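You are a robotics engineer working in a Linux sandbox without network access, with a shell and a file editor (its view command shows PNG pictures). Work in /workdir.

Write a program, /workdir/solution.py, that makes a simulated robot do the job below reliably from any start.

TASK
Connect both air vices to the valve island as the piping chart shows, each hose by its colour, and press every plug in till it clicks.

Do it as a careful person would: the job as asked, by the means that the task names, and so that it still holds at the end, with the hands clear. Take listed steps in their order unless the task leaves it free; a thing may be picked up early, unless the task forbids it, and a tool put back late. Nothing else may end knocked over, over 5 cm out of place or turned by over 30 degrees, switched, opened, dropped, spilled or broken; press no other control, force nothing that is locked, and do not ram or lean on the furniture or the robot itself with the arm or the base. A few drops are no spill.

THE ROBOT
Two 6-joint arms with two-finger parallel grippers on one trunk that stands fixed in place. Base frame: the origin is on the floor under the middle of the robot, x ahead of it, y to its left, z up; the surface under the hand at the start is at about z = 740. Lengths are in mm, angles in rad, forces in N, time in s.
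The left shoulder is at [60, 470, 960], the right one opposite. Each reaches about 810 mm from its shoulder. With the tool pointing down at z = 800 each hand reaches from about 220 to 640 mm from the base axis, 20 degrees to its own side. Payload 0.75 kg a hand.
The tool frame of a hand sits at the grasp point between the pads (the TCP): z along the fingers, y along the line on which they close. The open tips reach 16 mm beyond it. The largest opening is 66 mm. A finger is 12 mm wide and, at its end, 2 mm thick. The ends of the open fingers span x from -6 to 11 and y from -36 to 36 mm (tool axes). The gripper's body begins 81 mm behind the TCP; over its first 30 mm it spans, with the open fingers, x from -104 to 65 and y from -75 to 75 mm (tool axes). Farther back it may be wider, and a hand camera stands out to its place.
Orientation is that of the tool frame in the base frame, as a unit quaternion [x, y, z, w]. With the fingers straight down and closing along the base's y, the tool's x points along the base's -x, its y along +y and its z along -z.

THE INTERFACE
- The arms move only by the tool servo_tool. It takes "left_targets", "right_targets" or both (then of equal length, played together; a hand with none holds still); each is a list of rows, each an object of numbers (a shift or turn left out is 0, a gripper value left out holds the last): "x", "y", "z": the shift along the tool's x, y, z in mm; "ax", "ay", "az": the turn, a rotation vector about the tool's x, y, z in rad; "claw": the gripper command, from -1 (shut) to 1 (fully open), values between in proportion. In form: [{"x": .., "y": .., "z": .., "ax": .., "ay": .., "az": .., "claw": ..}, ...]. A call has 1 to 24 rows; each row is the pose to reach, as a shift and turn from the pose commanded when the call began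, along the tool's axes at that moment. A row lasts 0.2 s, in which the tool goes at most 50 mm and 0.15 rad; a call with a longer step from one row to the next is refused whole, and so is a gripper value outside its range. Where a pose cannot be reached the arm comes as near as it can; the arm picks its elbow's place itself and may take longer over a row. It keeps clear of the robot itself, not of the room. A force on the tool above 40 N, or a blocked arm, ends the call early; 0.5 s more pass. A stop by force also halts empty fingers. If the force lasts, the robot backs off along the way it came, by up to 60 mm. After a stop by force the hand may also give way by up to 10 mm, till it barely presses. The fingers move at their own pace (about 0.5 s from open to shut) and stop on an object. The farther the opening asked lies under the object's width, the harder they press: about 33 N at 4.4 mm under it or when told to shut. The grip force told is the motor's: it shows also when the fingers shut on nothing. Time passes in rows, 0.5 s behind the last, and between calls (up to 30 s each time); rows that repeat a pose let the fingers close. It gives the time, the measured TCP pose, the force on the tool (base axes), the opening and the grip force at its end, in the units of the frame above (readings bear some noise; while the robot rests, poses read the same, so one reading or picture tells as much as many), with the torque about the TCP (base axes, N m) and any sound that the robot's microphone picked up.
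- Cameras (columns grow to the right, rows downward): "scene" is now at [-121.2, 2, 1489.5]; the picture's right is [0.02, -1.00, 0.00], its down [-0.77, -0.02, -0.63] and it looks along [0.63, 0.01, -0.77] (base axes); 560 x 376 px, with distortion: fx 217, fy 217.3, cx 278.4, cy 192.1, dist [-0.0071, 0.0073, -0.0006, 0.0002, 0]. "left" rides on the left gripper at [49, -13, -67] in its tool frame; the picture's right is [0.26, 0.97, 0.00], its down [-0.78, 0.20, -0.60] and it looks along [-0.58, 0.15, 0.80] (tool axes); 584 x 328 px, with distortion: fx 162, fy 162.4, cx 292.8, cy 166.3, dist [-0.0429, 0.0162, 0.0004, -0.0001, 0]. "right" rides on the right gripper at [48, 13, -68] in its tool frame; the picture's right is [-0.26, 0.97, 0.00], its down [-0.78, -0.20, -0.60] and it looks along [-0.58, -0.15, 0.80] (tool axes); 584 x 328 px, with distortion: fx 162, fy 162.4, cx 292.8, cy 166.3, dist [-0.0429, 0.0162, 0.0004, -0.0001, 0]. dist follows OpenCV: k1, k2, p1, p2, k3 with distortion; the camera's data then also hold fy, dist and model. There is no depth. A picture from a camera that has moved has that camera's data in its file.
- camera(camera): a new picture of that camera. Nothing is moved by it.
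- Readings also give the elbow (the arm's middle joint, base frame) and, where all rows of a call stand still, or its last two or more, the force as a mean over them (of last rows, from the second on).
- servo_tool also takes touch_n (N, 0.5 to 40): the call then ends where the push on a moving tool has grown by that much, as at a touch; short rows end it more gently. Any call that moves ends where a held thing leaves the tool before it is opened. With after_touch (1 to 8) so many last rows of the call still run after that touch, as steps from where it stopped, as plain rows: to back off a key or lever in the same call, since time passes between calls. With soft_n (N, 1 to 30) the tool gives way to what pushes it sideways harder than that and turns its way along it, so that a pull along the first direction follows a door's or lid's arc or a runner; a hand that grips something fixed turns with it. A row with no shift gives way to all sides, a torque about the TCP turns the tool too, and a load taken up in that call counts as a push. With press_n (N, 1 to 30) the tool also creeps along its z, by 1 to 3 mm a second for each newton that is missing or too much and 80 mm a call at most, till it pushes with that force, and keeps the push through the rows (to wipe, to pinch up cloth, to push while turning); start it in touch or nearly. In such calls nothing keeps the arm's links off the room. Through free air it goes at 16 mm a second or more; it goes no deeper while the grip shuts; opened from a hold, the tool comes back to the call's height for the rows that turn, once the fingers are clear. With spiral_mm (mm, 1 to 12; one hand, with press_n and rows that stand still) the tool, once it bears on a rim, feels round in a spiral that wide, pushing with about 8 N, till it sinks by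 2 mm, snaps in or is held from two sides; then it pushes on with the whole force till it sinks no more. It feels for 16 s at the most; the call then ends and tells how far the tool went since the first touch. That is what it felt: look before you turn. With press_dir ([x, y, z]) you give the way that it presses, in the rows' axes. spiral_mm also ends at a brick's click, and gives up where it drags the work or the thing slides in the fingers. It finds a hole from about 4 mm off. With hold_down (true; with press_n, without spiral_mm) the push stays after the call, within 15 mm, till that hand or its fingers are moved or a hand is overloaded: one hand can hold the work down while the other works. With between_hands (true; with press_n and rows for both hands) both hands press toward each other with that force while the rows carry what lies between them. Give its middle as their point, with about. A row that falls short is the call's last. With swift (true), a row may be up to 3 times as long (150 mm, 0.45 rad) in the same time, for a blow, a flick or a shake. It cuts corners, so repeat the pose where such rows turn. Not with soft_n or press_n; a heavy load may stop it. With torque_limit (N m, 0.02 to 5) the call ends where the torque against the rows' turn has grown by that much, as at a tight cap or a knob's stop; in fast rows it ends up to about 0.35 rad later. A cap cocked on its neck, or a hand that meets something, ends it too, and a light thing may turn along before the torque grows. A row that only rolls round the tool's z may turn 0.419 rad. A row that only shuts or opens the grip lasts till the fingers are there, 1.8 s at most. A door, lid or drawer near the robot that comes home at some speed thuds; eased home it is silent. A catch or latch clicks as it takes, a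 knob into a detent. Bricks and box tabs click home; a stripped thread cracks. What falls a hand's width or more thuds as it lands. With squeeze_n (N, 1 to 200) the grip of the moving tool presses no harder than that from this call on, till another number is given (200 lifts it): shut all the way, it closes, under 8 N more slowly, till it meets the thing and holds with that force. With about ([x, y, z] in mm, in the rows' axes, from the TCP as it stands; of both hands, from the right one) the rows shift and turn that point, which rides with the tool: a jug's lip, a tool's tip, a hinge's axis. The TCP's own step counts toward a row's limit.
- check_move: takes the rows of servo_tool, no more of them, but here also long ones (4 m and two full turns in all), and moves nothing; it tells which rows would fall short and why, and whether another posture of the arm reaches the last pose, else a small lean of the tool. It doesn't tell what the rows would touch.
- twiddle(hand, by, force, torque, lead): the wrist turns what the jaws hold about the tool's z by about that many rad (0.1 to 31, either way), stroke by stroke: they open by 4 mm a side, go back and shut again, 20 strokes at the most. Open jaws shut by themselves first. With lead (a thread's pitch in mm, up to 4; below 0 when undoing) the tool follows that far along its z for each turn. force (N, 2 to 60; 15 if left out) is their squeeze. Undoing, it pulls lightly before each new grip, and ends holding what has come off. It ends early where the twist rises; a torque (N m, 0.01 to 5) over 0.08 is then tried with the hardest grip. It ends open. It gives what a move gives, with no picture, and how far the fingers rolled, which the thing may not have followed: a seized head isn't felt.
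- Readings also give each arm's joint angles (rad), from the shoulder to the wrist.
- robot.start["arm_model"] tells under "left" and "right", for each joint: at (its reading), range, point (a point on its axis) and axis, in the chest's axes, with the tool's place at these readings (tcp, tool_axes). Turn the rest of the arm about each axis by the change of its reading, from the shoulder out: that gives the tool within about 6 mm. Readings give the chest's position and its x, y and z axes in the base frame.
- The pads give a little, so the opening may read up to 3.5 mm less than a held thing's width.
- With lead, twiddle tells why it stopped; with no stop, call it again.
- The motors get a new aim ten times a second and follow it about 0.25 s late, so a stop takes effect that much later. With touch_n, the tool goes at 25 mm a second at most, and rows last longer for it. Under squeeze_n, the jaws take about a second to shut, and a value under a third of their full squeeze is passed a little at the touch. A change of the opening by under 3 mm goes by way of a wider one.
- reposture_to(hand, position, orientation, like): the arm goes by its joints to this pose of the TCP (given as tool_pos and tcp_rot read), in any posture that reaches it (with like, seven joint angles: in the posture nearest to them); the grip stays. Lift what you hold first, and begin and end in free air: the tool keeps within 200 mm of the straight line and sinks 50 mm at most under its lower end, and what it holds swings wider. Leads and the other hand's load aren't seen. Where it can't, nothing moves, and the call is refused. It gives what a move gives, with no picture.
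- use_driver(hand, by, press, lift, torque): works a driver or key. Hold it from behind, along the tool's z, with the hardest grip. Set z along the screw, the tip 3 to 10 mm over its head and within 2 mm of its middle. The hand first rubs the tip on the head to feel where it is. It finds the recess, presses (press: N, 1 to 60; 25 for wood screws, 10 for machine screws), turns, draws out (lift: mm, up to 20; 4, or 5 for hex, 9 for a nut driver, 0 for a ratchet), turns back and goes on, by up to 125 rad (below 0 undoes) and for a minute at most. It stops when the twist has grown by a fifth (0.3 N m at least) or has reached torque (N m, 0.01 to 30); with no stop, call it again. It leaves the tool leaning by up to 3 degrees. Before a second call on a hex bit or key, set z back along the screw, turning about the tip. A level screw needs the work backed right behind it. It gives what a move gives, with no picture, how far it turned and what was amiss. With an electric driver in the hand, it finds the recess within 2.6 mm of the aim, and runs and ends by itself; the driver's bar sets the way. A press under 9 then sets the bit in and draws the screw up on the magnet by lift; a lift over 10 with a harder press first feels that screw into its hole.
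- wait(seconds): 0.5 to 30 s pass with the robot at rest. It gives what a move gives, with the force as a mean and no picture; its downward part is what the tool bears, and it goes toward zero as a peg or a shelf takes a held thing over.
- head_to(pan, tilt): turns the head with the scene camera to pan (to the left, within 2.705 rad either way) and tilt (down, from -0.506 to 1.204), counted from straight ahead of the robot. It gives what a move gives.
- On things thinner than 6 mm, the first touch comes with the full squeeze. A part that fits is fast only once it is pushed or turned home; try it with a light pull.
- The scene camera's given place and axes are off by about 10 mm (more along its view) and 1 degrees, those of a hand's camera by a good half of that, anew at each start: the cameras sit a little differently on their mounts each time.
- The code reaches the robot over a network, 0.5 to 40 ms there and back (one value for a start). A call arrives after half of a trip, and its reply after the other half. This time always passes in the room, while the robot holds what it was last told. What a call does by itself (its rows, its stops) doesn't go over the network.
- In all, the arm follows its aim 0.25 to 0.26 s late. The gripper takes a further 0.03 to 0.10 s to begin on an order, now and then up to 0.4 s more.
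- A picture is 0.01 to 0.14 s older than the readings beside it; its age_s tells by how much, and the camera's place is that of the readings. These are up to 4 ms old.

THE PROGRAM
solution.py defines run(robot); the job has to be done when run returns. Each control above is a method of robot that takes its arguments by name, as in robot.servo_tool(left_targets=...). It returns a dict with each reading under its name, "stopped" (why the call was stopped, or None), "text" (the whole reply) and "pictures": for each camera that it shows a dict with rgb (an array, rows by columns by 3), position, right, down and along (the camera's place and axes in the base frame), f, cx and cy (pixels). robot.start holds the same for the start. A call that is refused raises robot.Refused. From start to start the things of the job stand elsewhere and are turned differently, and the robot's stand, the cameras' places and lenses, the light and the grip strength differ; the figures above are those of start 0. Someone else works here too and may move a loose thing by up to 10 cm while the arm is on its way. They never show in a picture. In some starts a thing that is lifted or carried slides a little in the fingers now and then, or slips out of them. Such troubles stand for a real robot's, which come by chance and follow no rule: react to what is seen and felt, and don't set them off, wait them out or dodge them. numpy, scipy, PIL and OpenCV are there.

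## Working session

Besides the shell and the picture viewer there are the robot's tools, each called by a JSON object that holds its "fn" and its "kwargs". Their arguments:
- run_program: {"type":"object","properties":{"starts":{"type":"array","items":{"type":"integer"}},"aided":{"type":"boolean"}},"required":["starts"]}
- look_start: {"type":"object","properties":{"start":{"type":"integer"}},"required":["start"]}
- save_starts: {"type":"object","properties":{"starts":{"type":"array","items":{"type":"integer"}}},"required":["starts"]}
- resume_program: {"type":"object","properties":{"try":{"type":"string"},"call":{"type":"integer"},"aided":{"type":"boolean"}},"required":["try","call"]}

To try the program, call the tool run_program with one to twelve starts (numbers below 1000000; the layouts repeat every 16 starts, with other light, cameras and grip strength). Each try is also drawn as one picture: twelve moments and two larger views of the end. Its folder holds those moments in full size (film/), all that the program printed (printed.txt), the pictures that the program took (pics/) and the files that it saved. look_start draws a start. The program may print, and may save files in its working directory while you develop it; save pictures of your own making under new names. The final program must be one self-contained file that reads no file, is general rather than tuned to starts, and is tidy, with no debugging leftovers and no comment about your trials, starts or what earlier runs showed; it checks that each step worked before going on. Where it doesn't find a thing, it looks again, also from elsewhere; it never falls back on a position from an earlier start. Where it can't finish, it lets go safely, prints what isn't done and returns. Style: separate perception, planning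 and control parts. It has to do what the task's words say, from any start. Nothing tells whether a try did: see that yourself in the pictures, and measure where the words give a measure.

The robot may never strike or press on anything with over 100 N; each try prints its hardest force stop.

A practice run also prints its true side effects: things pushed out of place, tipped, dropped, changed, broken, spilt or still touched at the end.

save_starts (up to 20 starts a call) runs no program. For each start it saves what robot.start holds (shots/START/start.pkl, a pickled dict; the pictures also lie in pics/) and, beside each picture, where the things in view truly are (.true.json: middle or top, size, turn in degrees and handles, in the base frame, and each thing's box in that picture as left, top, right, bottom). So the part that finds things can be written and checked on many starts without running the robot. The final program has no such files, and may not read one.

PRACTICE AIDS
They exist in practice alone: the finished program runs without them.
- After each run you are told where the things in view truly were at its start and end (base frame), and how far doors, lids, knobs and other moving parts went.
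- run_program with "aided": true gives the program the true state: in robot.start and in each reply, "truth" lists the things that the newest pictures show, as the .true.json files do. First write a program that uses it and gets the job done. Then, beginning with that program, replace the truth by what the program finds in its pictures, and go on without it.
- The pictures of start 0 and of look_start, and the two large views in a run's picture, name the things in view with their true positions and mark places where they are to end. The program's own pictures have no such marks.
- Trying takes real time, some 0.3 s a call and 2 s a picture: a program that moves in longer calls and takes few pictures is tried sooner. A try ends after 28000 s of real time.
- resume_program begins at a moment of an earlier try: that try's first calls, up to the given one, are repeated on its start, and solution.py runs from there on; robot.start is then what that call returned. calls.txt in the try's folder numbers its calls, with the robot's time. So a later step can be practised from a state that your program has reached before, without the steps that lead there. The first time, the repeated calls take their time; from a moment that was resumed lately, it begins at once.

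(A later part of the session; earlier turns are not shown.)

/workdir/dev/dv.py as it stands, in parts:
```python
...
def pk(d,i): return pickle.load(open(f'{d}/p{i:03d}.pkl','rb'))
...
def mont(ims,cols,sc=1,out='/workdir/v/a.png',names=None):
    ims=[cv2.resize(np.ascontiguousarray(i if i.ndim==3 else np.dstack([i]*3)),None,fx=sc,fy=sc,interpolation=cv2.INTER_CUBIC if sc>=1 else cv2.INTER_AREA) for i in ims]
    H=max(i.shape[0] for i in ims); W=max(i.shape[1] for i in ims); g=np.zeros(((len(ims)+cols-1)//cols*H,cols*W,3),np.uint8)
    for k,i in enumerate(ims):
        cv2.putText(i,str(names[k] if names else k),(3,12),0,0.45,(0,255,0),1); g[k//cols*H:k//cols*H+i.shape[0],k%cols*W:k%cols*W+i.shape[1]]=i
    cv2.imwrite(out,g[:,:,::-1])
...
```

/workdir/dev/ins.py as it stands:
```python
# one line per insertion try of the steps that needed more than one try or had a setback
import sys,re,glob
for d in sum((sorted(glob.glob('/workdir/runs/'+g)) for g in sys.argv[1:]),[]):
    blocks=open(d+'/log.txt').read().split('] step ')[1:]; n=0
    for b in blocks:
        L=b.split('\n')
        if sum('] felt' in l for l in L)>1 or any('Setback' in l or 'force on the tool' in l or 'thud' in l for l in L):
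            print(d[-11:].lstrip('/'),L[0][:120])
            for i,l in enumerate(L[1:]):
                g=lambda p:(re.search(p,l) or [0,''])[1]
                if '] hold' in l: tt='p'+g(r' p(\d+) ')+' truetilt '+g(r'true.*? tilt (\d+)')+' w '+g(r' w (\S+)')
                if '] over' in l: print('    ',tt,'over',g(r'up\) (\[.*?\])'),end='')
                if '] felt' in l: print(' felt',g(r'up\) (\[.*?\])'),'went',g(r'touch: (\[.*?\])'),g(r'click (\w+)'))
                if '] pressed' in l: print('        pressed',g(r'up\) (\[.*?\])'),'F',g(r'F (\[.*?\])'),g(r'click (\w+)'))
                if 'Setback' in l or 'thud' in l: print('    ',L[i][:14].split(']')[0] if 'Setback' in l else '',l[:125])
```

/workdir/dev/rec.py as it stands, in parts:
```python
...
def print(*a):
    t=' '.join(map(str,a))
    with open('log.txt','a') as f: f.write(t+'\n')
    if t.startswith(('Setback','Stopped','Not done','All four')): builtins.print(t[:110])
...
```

```bash
cd /workdir && python3 dev/ins.py '024_*' | cut -c1-190; echo; grep -B7 -A5 "passed its limit" runs/024_start32/log.txt runs/024_start43/log.txt -h | grep -v "^Setback: the .* arm" | cut -c1-235
```

```text
024_start32 yellow [311. 318. 754.] -> OPEN 1 left lean 35 side [0.01 0.72 0.7 ] w 34.0 reach 11.0 heading 20 cost 2.2
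         call 233 s Setback: the left arm was stopped: stopped in row 1 (left hand): the force on the tool passed its limit at 40 N (the readings
024_start32 yellow [305. 326. 753.] -> OPEN 1 left lean 35 side [-0.58  0.1   0.81] w 34.0 reach 11.0 heading 15 cost 2.9
     p95 truetilt 4 w 15.2 over [-1.02 -0.55  6.05] felt [-3.52 -0.4  -7.84] went [-3.3, 0.3, -8.9] False
        pressed [-3.42 -0.5  -7.97] F [-3.3, -1.4, 3.9] False
     [310 p95 t529 Setback: the plug has not gone into the port.
024_start39 blue [273.  50. 756.] -> A1 left lean 35 side [-0.71  0.02  0.71] w 34.0 reach 11.0 heading 0 cost 4.1
     p102 truetilt 9 w 14.8 over [-1.3  -0.77  6.16] felt [-15.25  -3.92 -21.58] went [-14.9, -2.4, -22.5] False
     [331 p102 t578 Setback: the plug has not gone into the port.
024_start43 yellow [407.  49. 748.] -> B2 right lean 35 side [-0.01 -0.    1.  ] w 34.0 reach 7.9 heading 0 cost 4.6
     p89 truetilt 0 w 16.4 over [-1.71 -0.2   5.91] felt [ 2.35  4.79 -1.48] went [3.7, 3.7, -1.8] False
     [287 p89 t535 Setback: the plug has not gone into the port.
024_start43 yellow [401.  36. 748.] -> B2 right lean 25 side [-0.01 -0.    1.  ] w 34.0 reach 7.9 heading 0 cost 7.6
     p136 truetilt 1 w 16.9 over [-1.31 -0.56  5.64] felt [ 2.93  6.23 -0.78] went [1.7, 3.5, -1.2] False
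     [468 p136 t876 Setback: the plug has not gone into the port.
         call 478 s Setback: the right arm was stopped: stopped in row 1 (right hand): the force on the tool passed its limit at 40 N (the readin
024_start43 yellow [ 436. -476.  753.] -> OPEN 2 right lean 25 side [-0.83  0.01  0.56] w 26.0 reach 7.7 heading -5 cost 5.6
     p170 truetilt 3 w 16.7 over [-1.24  0.21  6.6 ] felt [-1.28 -0.46 -6.27] went [0.2, -0.4, -5.3] False
        pressed [ -3.03  -0.84 -11.63] F [8.7, 1.4, 25.8] False
     [598 p170 t111 Setback: the plug has not gone into the port.
024_start44 blue [259. 222. 750.] -> A2 left lean 25 side [ 0.22 -0.31  0.92] w 34.0 reach 7.0 heading 0 cost 4.9
     [364 p112 t638 Setback: the plug does not lie as it was seen.
024_start44 blue [ 263. -186.  754.] -> CLAMP 2 right lean 35 side [-0.18 -0.75  0.64] w 34.0 reach 11.0 heading 0 cost 1.0
     p146 truetilt 4 w 16.4 over [-1.22  0.53  5.34] felt [ 1.84 -1.15 -8.27] went [1.1, -3.3, -8.9] False
        pressed [  1.83  -0.84 -12.25] F [4.3, 2.0, 24.1] False
     [485 p146 t852 Setback: the plug has not gone into the port.
024_start48 yellow [310. 314. 755.] -> OPEN 1 left lean 35 side [-0.62  0.25  0.74] w 34.0 reach 11.0 heading 15 cost 1.7
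     p76 truetilt 6 w 16.2 over [-1.45 -0.56  5.72] felt [ -9.68  -1.94 -10.58] went [-9.2, -3.3, -11.8] False
     [246 p76 t449 Setback: the plug has not gone into the port.
024_start54 blue [430.  80. 759.] -> A1 left lean 35 side [-0.65 -0.41  0.63] w 34.0 reach 11.0 heading 0 cost 3.0
     p50 truetilt 6 w 14.0 over [-1.58 -0.3   5.71] felt [-16.51  -5.93 -18.05] went [-15.6, -6.4, -18.4] False
     [142 p50 t248 Setback: the plug has not gone into the port.
024_start55 yellow [ 297. -164.  748.] -> B1 right lean 35 side [-0.01 -0.    1.  ] w 34.0 reach 7.9 heading 5 cost 3.5
     [391 p113 t673 Setback: the right arm was stopped: stopped in row 11 (right hand): the held thing left the tool; the commanded pose is now t

[197 p63 t338] pressed tip-mouth(fwd,left,up) [  0.74  -0.46 -11.26] tilt 1 w 17.2 F [-3.8, 4.4, 20.4] click True 
A yellow plug has clicked into B1.
[224 p72 t370] look views 9 seated [0.86, 0.88, 0.73] b0.74 [246 -97 748]90 [225 328 748]90 | b0.62 [382 -36 748]90 [305 381 748]90 | y0.74 [311 318 754]53 B1 | y0.76 B2 OPEN 2
[224 p72 t370] step yellow [311. 318. 754.] -> OPEN 1 left lean 35 side [0.01 0.72 0.7 ] w 34.0 reach 11.0 heading 20 cost 2.2
[226 p73 t380] aim [311.36 317.71 754.99] tilt 53 ax [-0.55  0.59 -0.6 ] true[310. 317. 755.] tilt 56 match 0.87 rev 0.68
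[229 p74 t385] aim [311.88 317.84 755.06] tilt 53 ax [-0.54  0.59 -0.6 ] true[310. 317. 755.] tilt 56 match 0.85 rev 0.71
[232 p74 t391] down err(tool) [-0.02  0.2  -0.31] dz 0.2 reach 11.0 lean 35 w 34.1
    call 233 servo_tool ['stopped in row 1 (left hand): the force on the tool passed its limit at 40 N (the readings are from after the stop); the commanded pose is now the measured one']
[284 p91 t449] look views 17 seated [0.89, 0.91, 0.86] b0.76 [246 -96 748]90 [225 327 748]90 | b0.69 [382 -34 748]90 [314 383 748]90 | y0.80 [305 326 753]60 B1 | y0.83 B2 OPEN 2
[284 p91 t449] step yellow [305. 326. 753.] -> OPEN 1 left lean 35 side [-0.58  0.1   0.81] w 34.0 reach 11.0 heading 15 cost 2.9
[286 p92 t468] aim [305.27 326.48 753.41] tilt 60 ax [-0.6   0.62 -0.51] true[304. 326. 753.] tilt 61 match 0.88 rev 0.70
[289 p93 t474] aim [305.36 326.23 753.54] tilt 59 ax [-0.6   0.61 -0.51] true[304. 326. 753.] tilt 61 match 0.83 rev 0.68
[292 p93 t480] down err(tool) [ 6.21 -0.09  1.25] dz -1.0 reach 11.0 lean 35 w 33.7
[293 p93 t481] shut held [-0.99  0.    6.49] lean 35.9 y -0.00 w 15.2
[297 p94 t490] hold held [-4.13 -0.    8.22] lean 35.9 y -0.00 world [513.77 346.24 877.55] tilt 0 true[510. 344. 877.] tilt 4 match 0.79 w 15.2
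[299 p95 t492] hold held [-4.19  0.    8.29] lean 35.9 y -0.00 world [512.89 345.92 859.77] tilt 0 true[510. 344. 859.] tilt 4 match 0.78 w 15.2
[299 p95 t492] mouth shift [-0.63  0.39  0.56] at [511.18 346.74 823.56]
[304 p95 t502] over tip-mouth(fwd,left,up) [-1.02 -0.55  6.05] tilt 0 w 15.2
[305 p95 t519] felt tip-mouth(fwd,left,up) [-3.52 -0.4  -7.84] tilt 1 w 15.0 F [-8.3, 0.3, 10.9] click False the left tool went since the first touch: [-3.3, 0.3, -8.9]
    call 310 servo_tool ['stopped in row 3 (left hand): the force on the tool passed its limit at 43 N (the readings are from after the stop); the commanded pose is now the measured one']
[310 p95 t529] pressed tip-mouth(fwd,left,up) [-3.42 -0.5  -7.97] tilt 1 w 15.0 F [-3.3, -1.4, 3.9] click False stopped in row 3 (left hand): the force on the tool passed its limit at 43 
Setback: the plug has not gone into the port.
[368 p112 t597] look views 17 seated [0.89, 0.9, 0.85] b0.75 [225 327 748]90 [246 -96 748]90 | b0.67 [382 -33 748]90 [314 383 748]90 | y0.79 B1 [308 322 755]55 | y0.84 B2 OPEN 2
[368 p112 t597] step yellow [308. 322. 755.] -> OPEN 1 left lean 35 side [-0.58  0.19  0.79] w 34.0 reach 11.0 heading 15 cost 6.4
[370 p113 t616] aim [308.22 321.94 754.67] tilt 55 ax [-0.59  0.57 -0.57] true[307. 321. 755.] tilt 57 match 0.86 rev 0.69
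[373 p114 t621] aim [308.23 321.76 754.92] tilt 55 ax [-0.59  0.56 -0.57] true[307. 321. 755.] tilt 57 match 0.79 rev 0.64
--
[456 p134 t837] shut held [3.52 0.   9.77] lean 24.6 y -0.00 w 17.1
[462 p135 t851] hold held [2.94 0.   9.32] lean 24.6 y -0.00 world [ 506.66 -176.37  854.5 ] tilt 0 true[ 510. -167.  855.] tilt 1 match 0.73 w 16.9
[464 p136 t853] hold held [2.96 0.   8.89] lean 24.6 y -0.00 world [ 505.58 -177.44  838.97] tilt 0 true[ 510. -168.  840.] tilt 1 match 0.72 w 16.9
[464 p136 t853] mouth shift [-1.25  1.26 -0.67] at [ 505.04 -175.99  800.33]
[467 p136 t859] over tip-mouth(fwd,left,up) [-1.31 -0.56  5.64] tilt 0 w 16.9
[468 p136 t876] felt tip-mouth(fwd,left,up) [ 2.93  6.23 -0.78] tilt 4 w 16.9 F [9.6, 11.6, 12.5] click False the right tool went since the first touch: [1.7, 3.5, -1.2]
Setback: the plug has not gone into the port.
    call 478 servo_tool ['stopped in row 1 (right hand): the force on the tool passed its limit at 40 N (the readings are from after the stop); the commanded pose is now the measured one']
[523 p153 t947] look views 17 seated [0.94, 0.94, 0.95, 0.92, 0.91, 0.94] b0.79 A1 CLAMP 1 | b0.78 CLAMP 2 A2 | y0.73 [396  26 748]90 [ 435 -398  748]90 | y0.71 B1 OPEN 1
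[523 p153 t947] step yellow [396.  26. 748.] -> B2 right lean 15 side [-0.01 -0.    1.  ] w 34.0 reach 7.9 heading 0 cost 10.9
[526 p154 t970] aim [396.39  26.34 748.81] tilt 84 ax [-0.12  0.99  0.1 ] true[398.  34. 748.] tilt 90 match 0.89 rev 0.69
[531 p155 t986] aim [396.94  26.2  748.42] tilt 87 ax [-0.09  0.99  0.06] true[398.  34. 748.] tilt 90 match 0.89 rev 0.73
[533 p155 t991] down err(tool) [-2.42 -2.83  1.11] dz -1.7 reach 7.9 lean 15 w 33.8
```

```bash
cd /workdir && sed -n 468,481p runs/024_start43/calls.txt | tr '\n' ';'; echo; cat > /tmp/a.py <<'E'
exec(open('/workdir/dev/dv.py').read())
d='/workdir/runs/024_start32'
mont([pk(d,i)['rgb'] for i in (73,74,92,93)],2,1.4)
print([(t['name'][:6],t['centre'],t['tilt']) for t in pk(d,74)['truth'] if 'plug' in t['name']])
E
python3 /tmp/a.py; grep -h "\] down" runs/024_*/log.txt | python3 -c "
import sys,re,numpy as np
E=np.array([[float(x) for x in re.search(r'tool\) \[(.*?)\]',l).group(1).split()] for l in sys.stdin]); print(len(E),E.mean(0),E.std(0),np.abs(E).max(0))"; grep -h "\] down" runs/019_*/log.txt | python3 -c "
import sys,re,numpy as np
E=np.array([[float(x) for x in re.search(r'tool\) \[(.*?)\]',l).group(1).split()] for l in sys.stdin]); print(len(E),E.mean(0),E.std(0),np.abs(E).max(0))"
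```

```text
468 876.5 s servo_tool;469 877.4 s servo_tool;470 878.5 s servo_tool;471 879.6 s servo_tool;472 880.8 s servo_tool;473 881.9 s servo_tool;474 883.0 s servo_tool;475 884.8 s servo_tool;476 890.3 s servo_tool;477 894.2 s servo_tool;478 894.9 s servo_tool;479 896.0 s servo_tool;480 897.1 s servo_tool;481 898.0 s servo_tool;
[('blue h', [224.0, 327.0, 748.0], 90), ('blue h', [244.0, -98.0, 748.0], 90), ('yellow', [310.0, 317.0, 755.0], 56), ('yellow', [510.0, 86.0, 813.0], 1), ('blue h', [304.0, 381.0, 748.0], 90), ('blue h', [382.0, -38.0, 748.0], 90), ('yellow', [509.0, -18.0, 813.0], 2), ('yellow', [510.0, -225.0, 835.0], 1)]
106 [0.38433962 0.1095283  0.99443396] [1.5751502  1.61037344 1.38222481] [6.21 4.8  4.27]
107 [-0.2235514   0.13775701  0.74327103] [0.96383216 0.98473803 1.15005955] [3.21 4.6  3.73]
```

View /workdir/v/a.png

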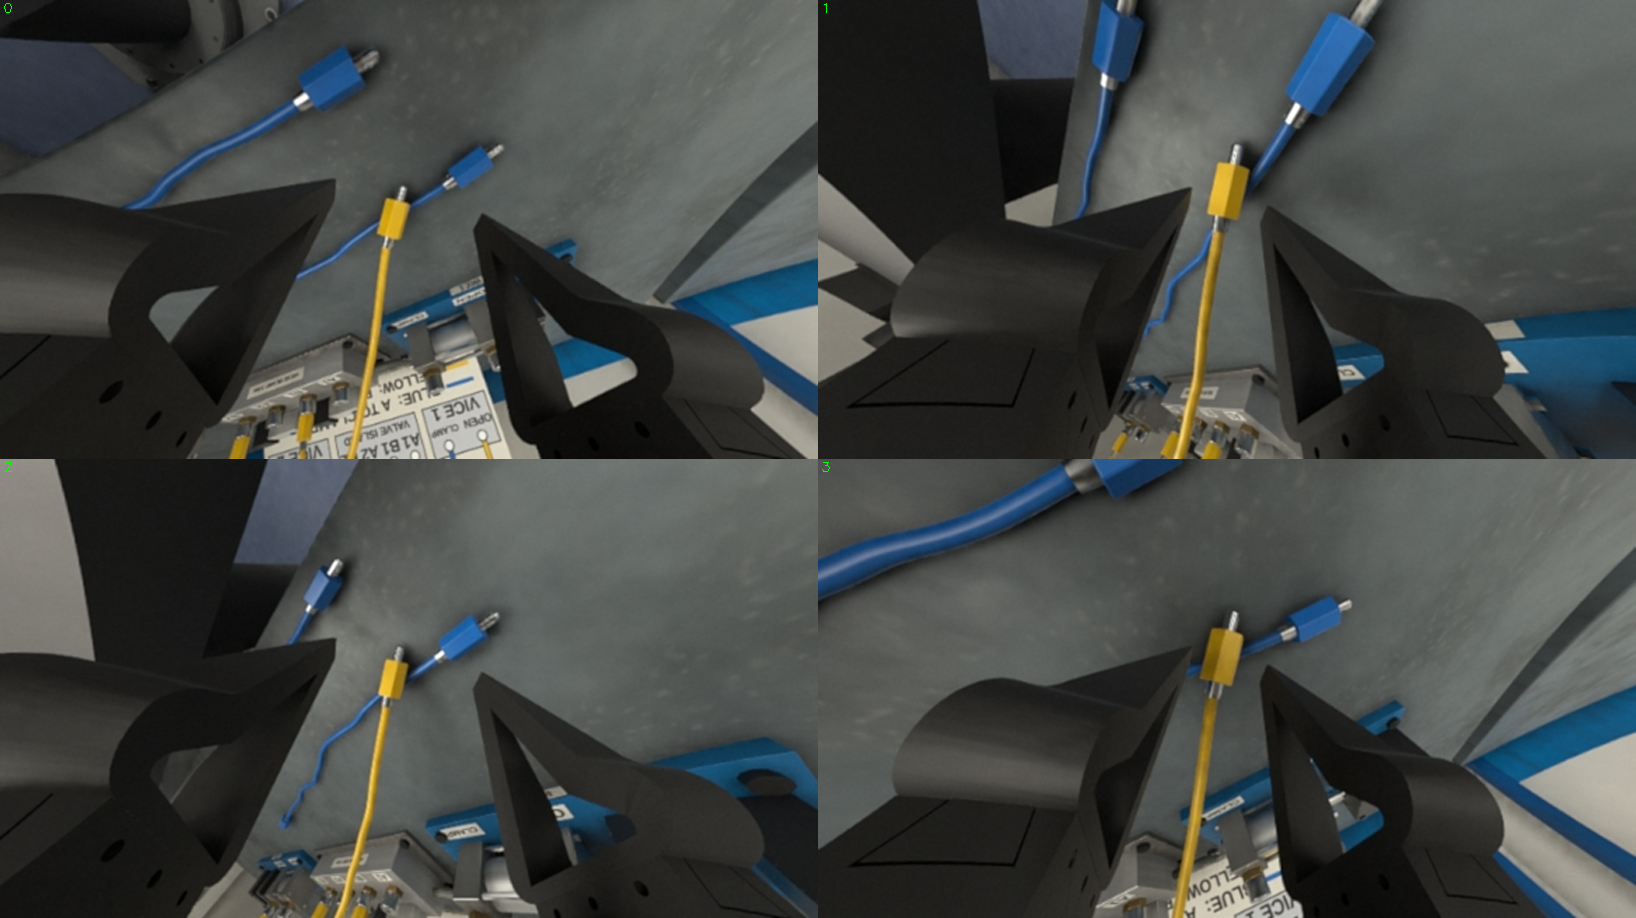

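```bash
cd /workdir && ls && wc -l src/*.py && cat mk.sh && cat src/h_control.py
```

```text
bak
dev
mk.sh
pics
runs
shots
solution.py
src
start0
v
  140 src/a_geometry.py
  298 src/b_camera.py
  119 src/c_ports.py
  390 src/d_hoses.py
   88 src/e_clearance.py
  109 src/f_motion.py
  349 src/g_steps.py
  165 src/h_control.py
  283 src/i_job.py
 1941 total
#!/bin/bash
cd /workdir; if [ "$1" = final ]; then cat src/*.py | grep -v '^ *self\.note(' > solution.py; else cat src/*.py dev/rec.py dev/log.py $@ > solution.py; fi; python3 -c "import ast;ast.parse(open('/workdir/solution.py').read())"; wc -l solution.py


# ======================================================================================
# Control
# ======================================================================================

class Trouble(Exception):
    """A step did not go as planned."""


class Arm:
    """Drives one arm. Postures given to it are true ones; it allows for the errors of its readings."""
    # How far each joint trails its command for friction, and how far it gives per N m.
    PLAY = rad([0.25, 1.25, 0.7, 0.4, 0.45, 0.45])
    GIVE = rad([0.15, 0.32, 0.25, 0.8, 0.55, 0.8])

    def __init__(self, robot, hand):
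        self.robot, self.hand = robot, hand
        self.mount = None
        self.offsets = np.zeros(6)
        self.opening = 66.0
        self.clicked = False
        self.sag = np.zeros(6)
        self._read(robot.start)
        self.command = self.motors

    def calibrate(self, mount):
        self.mount, self.offsets = mount, mount.offsets

    @property
    def posture(self):
        return self.motors + self.offsets

    @property
    def pose(self):
        return forward(self.hand, self.posture)

    def posture_for(self, tcp, axes):
        q = inverse(self.hand, tcp, axes)
        if q is None:
            raise Trouble(f'the {self.hand} arm cannot reach {tcp.round()}')
        return q

    def _read(self, reply):
        """Take in a reply; the joint readings are coarse, so the tool's pose sharpens them."""
        q = np.delete(np.array(reply[f'{self.hand}_joint angles'], float), 2)
        tcp, axes = forward(self.hand, q)
        told_axes = Rotation.from_quat(reply[f'{self.hand}_tcp_rot']).as_matrix()
        miss = np.r_[reply[f'{self.hand}_tool_pos'] - tcp, 100 * rotvec(told_axes @ axes.T)]
        slope = jacobian(self.hand, q) * np.repeat([1, 100], 3)[:, None]
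        self.motors = q + np.linalg.solve(slope.T @ slope + 200 ** 2 * np.eye(6), slope.T @ miss)
        self.width = reply[f'{self.hand}_width']
        self.clicked |= any('heard' in line and ('snap' in line or 'click' in line) for line in reply['text'].splitlines())

    def _call(self, control, **arguments):
        try:
            reply = control(**arguments)
        except self.robot.Refused as refusal:
            raise Trouble(f'a move of the {self.hand} arm was refused: {refusal}') from None
        self._read(reply)
        return reply['stopped']

    def _servo(self, commands, **options):
        """Play up to 24 postures of the motors; return why the call stopped, if it did."""
        start, axes = forward(self.hand, self.command)
        rows = []
        for q in commands:
            tcp, turned = forward(self.hand, q)
            values = np.r_[(tcp - start) @ axes, rotvec(axes.T @ turned), self.opening / 33 - 1]
            rows.append(dict(zip(('x', 'y', 'z', 'ax', 'ay', 'az', 'claw'), values.tolist())))
        stopped = self._call(self.robot.servo_tool, **{f'{self.hand}_targets': rows}, **options)
        self.command = self.motors if stopped or options else commands[-1]
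        return stopped

    def _play(self, commands, shift, turn, rest=1):
        steps = subdivide(self.hand, [self.command] + list(commands), shift, turn)
        steps += [steps[-1]] * rest
        for first in range(0, len(steps), 24):
            stopped = self._servo(steps[first:first + 24])
            if stopped:
                raise Trouble(f'the {self.hand} arm was stopped: {stopped}')

    def jump(self, q):
        """Go to a posture through free air by the robot's own joint move, which also resets the command."""
        command = q - self.offsets
        tcp, axes = forward(self.hand, command)
        stopped = self._call(self.robot.reposture_to, hand=self.hand, position=tcp.tolist(),
                             orientation=Rotation.from_matrix(axes).as_quat().tolist(),
                             like=np.insert(command, 2, 0).tolist())
        self.command = self.motors if stopped else command

    def follow(self, path, gently=False):
        self._play([q - self.offsets for q in path], *((24, 0.09) if gently else (40, 0.13)))

    def _rates(self, direction):
        """How the joints turn for a small move of the tool in a direction."""
        slope = jacobian(self.hand, self.posture) * np.repeat([1, 300], 3)[:, None]
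        return slope.T @ np.linalg.solve(slope @ slope.T + 25 * np.eye(6), np.r_[direction, 0, 0, 0])

    def settle(self, q, direction, tolerance):
        """Reach a posture closely, with every joint leaning on its friction as for a move in `direction`.

        Each try backs off and comes again, so the joints trail alike and the command can lead by that much.
        Return whether the miss across that direction has come within the tolerance.
        """
        trailing = np.where(self._rates(direction) > -2e-4, self.PLAY, -self.PLAY)
        goal = forward(self.hand, q)[0]
        for attempt in range(12):
            aim = q - self.offsets + self.sag + 0.7 * trailing
            self._play([aim - share * trailing for share in (2.2, 2.2, 1.2, 0.5, 0.2, 0)], 30, 0.1)
            self.sag = np.clip(self.sag + (q - self.posture) / min(attempt + 1, 3), -0.05, 0.05)
            miss = self.pose[0] - goal
            if norm(np.cross(miss, direction)) < tolerance and norm(miss) < tolerance + 1.5:
                return True
        return False

    def advance(self, q):
        """Go on to a posture nearby with the lead that the command now has."""
        self._play([self.command + q - self.posture], 5, 0.05, rest=2)

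    def set_opening(self, opening):
        self.opening = opening
        self._play([self.command], 10, 0.1, rest=2)

    def relax(self):
        """Stop pressing on whatever the hand touches."""
        self._play([self.motors], 10, 0.1)

    def feel_for_bore(self):
        """Lower the held plug and feel round in a spiral till it sinks."""
        self.clicked = False
        down = self.pose[1].T @ -UP
        self._servo([self.command] * 4, press_n=6, press_dir=down.tolist(), spiral_mm=4)

    def _compliance(self):
        """How far the joints' commands must lead for each newton of push along the base's axes."""
        slope = jacobian(self.hand, self.posture)[:3]
        return self.GIVE * slope / 1000 + np.array([self._rates(axis) for axis in np.eye(3)]) / 6

    def press_home(self):
        """Press straight down firmly, then harder and with a wiggle, till a click is heard or the tool goes too far."""
        start, place, compliance = self.command, self.pose[0], self._compliance()
        turns = np.linspace(0, 1, 22)
        wiggle = np.column_stack([turns * np.cos(4 * np.pi * turns), turns * np.sin(4 * np.pi * turns), 0 * turns])
        for force, sway in ((8, 0), (14, 0), (18, 0), (18, 8), (24, 0), (22, 12)):
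            pushes = np.vstack([sway * wiggle if sway else np.zeros(3), np.zeros((2, 3))]) - force * UP
            stopped = self._servo(start + pushes @ compliance)
            if stopped or norm(self.pose[0] - place) > STEM_DEPTH or (self.clicked and force >= 14):
                break

    def draw_out(self):
        """Pull the held plug lightly upward; return whether it has come away from the port."""
        start, (place, axes), compliance = self.command, self.pose, self._compliance()
        for force in (6, 12, 18, 24):
            if self.clicked or self._servo([start + force * UP @ compliance] * 3):
                break
            if self.pose[0][2] > place[2] + 7:
                self.follow([self.posture_for(place + HOVER * UP, axes)], gently=True)
                return True
        return False

    def view(self, holding=False):
        picture = self.robot.camera(camera=self.hand)['pictures'][self.hand]
        view = View(self.hand, picture, self.motors, self.width, holding)
        return view.locate(self.mount or view.told_mount())
```

```bash
cd /workdir && cat src/i_job.py
```

```text
# ======================================================================================
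# The job
# ======================================================================================

class Job:
    """Pipes the hoses one plug at a time: look, choose a step, take the plug, press it home."""
    ROUNDS = 30

    def __init__(self, robot):
        self.robot = robot
        self.arms = {hand: Arm(robot, hand) for hand in SIDE}
        self.head = self.bench = None
        self.filled = set()
        self.views, self.trail, self.setbacks, self.pushed = [], [], [], []

    def scene_view(self):
        view = View('scene', self.robot.camera(camera='scene')['pictures']['scene'])
        return view.locate(self.head or view.told_mount())

    def tour(self, spots, shift=(0, 0, 0)):
        """Take a view from each spot with each hand's camera."""
        views = []
        for hand, arm in self.arms.items():
            for q in (lookout(hand, spot, shift) for spot in spots):
                if q is not None:
                    arm.follow([q])
                    views.append(arm.view())
            arm.follow([lookout(hand, PARK)])
        return views

    def survey(self):
        """Look at the rig from many sides, to calibrate the cameras and find the ports."""
        for hand, arm in self.arms.items():
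            arm.jump(lookout(hand, PARK))
        self.robot.head_to(pan=0.0, tilt=0.9)
        views = [self.scene_view()]
        for shift in ((0, 0, 0), (20, 40, 20), (-20, -40, 30)):
            views += self.tour(SURVEY, shift)
            calibration = Calibration(views)
            for track in feature_tracks(views):
                calibration.add(track)
            calibration.solve((20, 8, 3, 1.2))
            rig = find_rig(calibration)
            self.note('survey', calibration=calibration)
            if rig is not None and all(calibration.support(hand) > 100 for hand in SIDE):
                break
        else:
            raise Trouble('the ports were not found')
        self.head = calibration.mount('scene')
        for hand, arm in self.arms.items():
            arm.calibrate(calibration.mount(hand))
        self.bench = Bench(rig, [], [])

    def seen_filled(self):
        """The filled ports whose plugs are seen to be home; one that was pushed again is allowed its latch's play."""
        return {port for port in self.filled
                if shows_plug(self.views, self.bench.rig, port, 1.6 + 1.5 * self.pushed.count(port))}

    def look(self, thoroughly):
        """Find the plugs and hoses anew, from further spots too if anything is in doubt."""
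        rig = self.bench.rig
        self.views = [self.scene_view()] + self.tour(LOOKOUTS)
        if not thoroughly and self.seen_filled() == self.filled:
            self.bench = see_bench(self.views, rig, self.filled)
            if self.bench.is_clear():
                return
        self.views += self.tour(MORE_LOOKOUTS)
        self.filled = self.seen_filled()
        self.bench = see_bench(self.views, rig, self.filled)

    def go(self, arm, goal, obstacles):
        arm.follow(route(arm.hand, arm.posture, goal, obstacles, arm.opening))

    def park(self, arm):
        """Rise first, since a hose that was just moved may now stand beside the hand."""
        park = lookout(arm.hand, PARK)
        arm.follow(rising_path(arm.hand, arm.posture))
        self.go(arm, park, Obstacles(self.bench))
        arm.opening = 66.0
        arm.follow([park])
        arm.jump(park)

    def aim(self, plug, grip, views, obstacles):
        """Measure the plug again with a new close view, and adjust the grip."""
        plug, _, match = fit_plug(views, plug, 4 * np.eye(3), 0.15 * np.eye(3))
        reversed_match = fit_plug(views, replace(plug, axis=-plug.axis), 4 * np.eye(3), 0.15 * np.eye(3))[2]
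        self.note('aim', plug=plug, match=match, other=reversed_match)
        if match < max(0.6, reversed_match - 0.03):
            raise Trouble('the plug does not lie as it was seen')
        plug = replace(plug, axis=-UP) if port_under(plug, self.bench.rig) else laid_down(plug)
        grip = adjusted_grip(grip, plug, obstacles)
        if grip is None:
            raise Trouble('the plug cannot be gripped as it lies')
        return plug, grip

    def approach(self, arm, step):
        """Bring the open hand near a step's plug, checking on the way; return the plug and the grip as they then are."""
        plug, grip = step.plug, step.grip
        obstacles, all_round = Obstacles(self.bench, plug), Obstacles(self.bench)
        if not grip.on_hose:
            self.go(arm, side_view(grip, plug, all_round), all_round)
            self.views.append(arm.view())
            plug, grip = self.aim(plug, grip, self.views, obstacles)
        arm.opening = grip.opening
        self.go(arm, arm.posture_for(*grip.pose(STAND_OFF)), obstacles)
        if not grip.on_hose:
            arm.settle(arm.posture_for(*grip.pose(25)), -grip.lift, 6.0)
            self.views.append(arm.view())
            plug, grip = self.aim(plug, grip, self.views, obstacles)
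        return plug, grip

    def take(self, arm, plug, grip):
        """Shut the fingers on a plug; return it in tool axes."""
        arm.settle(arm.posture_for(*grip.pose(20)), -grip.lift, 0.9)
        arm.advance(arm.posture_for(*grip.pose(-2 if grip.reach < FULL_REACH else 0)))
        self.note('down', arm=arm, grip=grip)
        arm.set_opening(0.0)
        tcp, axes = arm.pose
        held = Plug(plug.colour, (plug.middle - tcp) @ axes * (1, 0, 1), unit(plug.axis @ axes * (1, 0, 1)))
        self.note('shut', arm=arm, held=held)
        thinnest, thickest = (2, 2 * HOSE_RADIUS + 1) if grip.on_hose else (HELD_WIDTHS[0] - 1, HELD_WIDTHS[1] + 0.9)
        if not thinnest < arm.width < thickest:
            raise Trouble(f'the fingers shut to {arm.width} mm, so the grip has missed')
        return held

    def carry(self, arm, grip, path):
        """Lift what is gripped and take it along a path, keeping the trail by which it could go back."""
        if path is None:
            raise Trouble('there is no way on with this grip')
        self.trail = [arm.posture_for(*grip.pose(away)) for away in (4, 25, STAND_OFF)] + path
        arm.follow(self.trail[1:3], gently=True)
        arm.follow(path, gently=True)

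    def check_hold(self, arm, gripped):
        """Measure how the plug now sits between the fingers; return that and the view.

        A plug that has swung round there looks shorter, and so seems to lie far from where it was gripped.
        """
        if arm.width < HELD_WIDTHS[0] - 2:
            raise Trouble('the plug has slipped out of the fingers')
        view = arm.view(holding=True)
        held, match = fit_held_plug(view, gripped)
        self.note('hold', arm=arm, held=held, match=match)
        if match < 0.5 or norm(held.middle - gripped.middle) > 9.5:
            raise Trouble('the plug does not sit in the fingers as it should')
        return held, view

    def line_up(self, arm, step, gripped):
        """Hover just over the port's mouth, measuring plug and port on the way down; return both.

        The hand aims a little short, since it drifts forward as it then sinks.
        """
        ports, held, views = self.bench.rig.ports, gripped, []
        for height in (30, 15):
            arm.settle(arm.posture_for(*port_pose(held, ports[step.port], step.heading, height)), -UP, 3.0)
            held, view = self.check_hold(arm, gripped)
            views.append(view)
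        mouth = ports[step.port] + row_offset(views, [ports[port] for port in ports if port not in self.filled])
        self.note('mouth', port=step.port, mouth=mouth)
        if not arm.settle(arm.posture_for(*port_pose(held, mouth, step.heading, 6, back=1.0)), -UP, 0.8):
            raise Trouble('the hand does not come to rest over the port')
        self.note('over', arm=arm, held=held, mouth=mouth)
        return held, mouth

    def insert(self, arm, step, grip, gripped):
        """Carry the held plug to its port, feel for the bore, and press it in.

        A plug that has missed the bore is askew in the fingers, so it goes back to be gripped afresh.
        """
        obstacles = Obstacles(self.bench, step.plug, step.port, step.hose)
        self.carry(arm, grip, carry_path(arm.hand, grip.pose(STAND_OFF), gripped, self.bench.rig.ports[step.port],
                                         step.heading, step.far_plug, obstacles))
        held, mouth = self.line_up(arm, step, gripped)
        arm.feel_for_bore()
        self.note('felt', arm=arm, held=held, mouth=mouth)
        tcp, axes = arm.pose
        tip = tcp + axes @ held.tip - mouth
        if arm.clicked or (norm(tip[:2]) < 8 and 3 < -tip[2] < STEM_DEPTH + 4):
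            arm.press_home()
            self.note('pressed', arm=arm, held=held, mouth=mouth)
        arm.relax()
        if arm.draw_out():
            raise Trouble('the plug has not gone into the port')
        if arm.clicked:
            self.filled.add(step.port)
        self.leave(arm, step)

    def push_home(self, arm, step):
        """Press down a gripped plug that already stands in its port; if it was latched, it won't click again."""
        arm.clicked = False
        arm.press_home()
        self.filled.add(step.port)
        self.pushed.append(step.port)
        self.leave(arm, step)

    def leave(self, arm, step):
        """Let go of a plug in its port and back away; the next look tells whether it is fully home."""
        print(f'A {step.plug.colour} plug ' + ('has clicked into ' if arm.clicked else 'stands in ') + f'{step.port}.')
        self.trail = []
        arm.relax()
        arm.set_opening(RELEASE_OPENING)
        tcp, axes = arm.pose
        ahead = unit(axes[:, 2] * (1, 1, 0))
        way_out = (-25 * axes[:, 2], 36 * UP - 50 * ahead, 51 * UP - 90 * ahead)
        arm.follow([arm.posture_for(tcp + shift, axes) for shift in way_out], gently=True)

    def shift(self, arm, step, plug, grip):
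        """Lift the gripped plug and lay it down at its new place."""
        path = shift_path(grip, plug, step.place, Obstacles(self.bench, step.plug, carried=step.hose))
        self.carry(arm, grip, path)
        self.trail = []
        arm.set_opening(grip.opening)
        arm.follow(path[:-5:-1])

    def let_go(self, arm):
        """Take what the hand still holds back along its trail to where it lay, and open the fingers."""
        trail, self.trail = self.trail, []
        try:
            arm.relax()
            if trail and arm.width > 2:
                nearest = np.argmin([norm(forward(arm.hand, q)[0] - arm.pose[0]) for q in trail])
                arm.follow(trail[nearest::-1], gently=True)
        except Trouble as trouble:
            print(f'Setback: {trouble}.')
        arm.set_opening(max(arm.opening, RELEASE_OPENING))

    def do(self, step):
        """Carry out a step and park the hand; return whether the step went as planned."""
        arm, done = self.arms[step.grip.hand], True
        try:
            plug, grip = self.approach(arm, step)
            held = self.take(arm, plug, grip)
            if step.port is None:
                self.shift(arm, step, plug, grip)
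            elif step.port == port_under(step.plug, self.bench.rig):
                self.push_home(arm, step)
            else:
                self.insert(arm, step, grip, held)
        except Trouble as trouble:
            print(f'Setback: {trouble}.')
            self.setbacks.append(step)
            self.let_go(arm)
            done = False
        self.park(arm)
        return done

    def pipe(self):
        """Work till every port is seen filled, or till nothing more can be done."""
        smooth, idle = True, 0
        for _ in range(self.ROUNDS):
            try:
                if not smooth:
                    for arm in self.arms.values():
                        self.park(arm)
                self.look(thoroughly=not smooth)
                self.note('look')
                if len(self.filled) == len(PORTS):
                    return
                step = Planner(self.bench, self.setbacks).next_step()
                self.note('step', step=step)
                idle = idle + 1 if step is None else 0
                if idle > 2:
                    return
                smooth = step is not None and self.do(step)
            except Trouble as trouble:
                print(f'Setback: {trouble}.')
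                smooth = False

    def report(self):
        missing = [f'{a} to {b} ({colour})' for a, b, colour in PIPING if not {a, b} <= self.filled]
        print('Not done: ' + ', '.join(missing) + '.' if missing else 'All four hoses are connected.')


def run(robot):
    job = Job(robot)
    try:
        job.survey()
        job.pipe()
    except Trouble as trouble:
        print(f'Stopped: {trouble}.')
    job.report()
```

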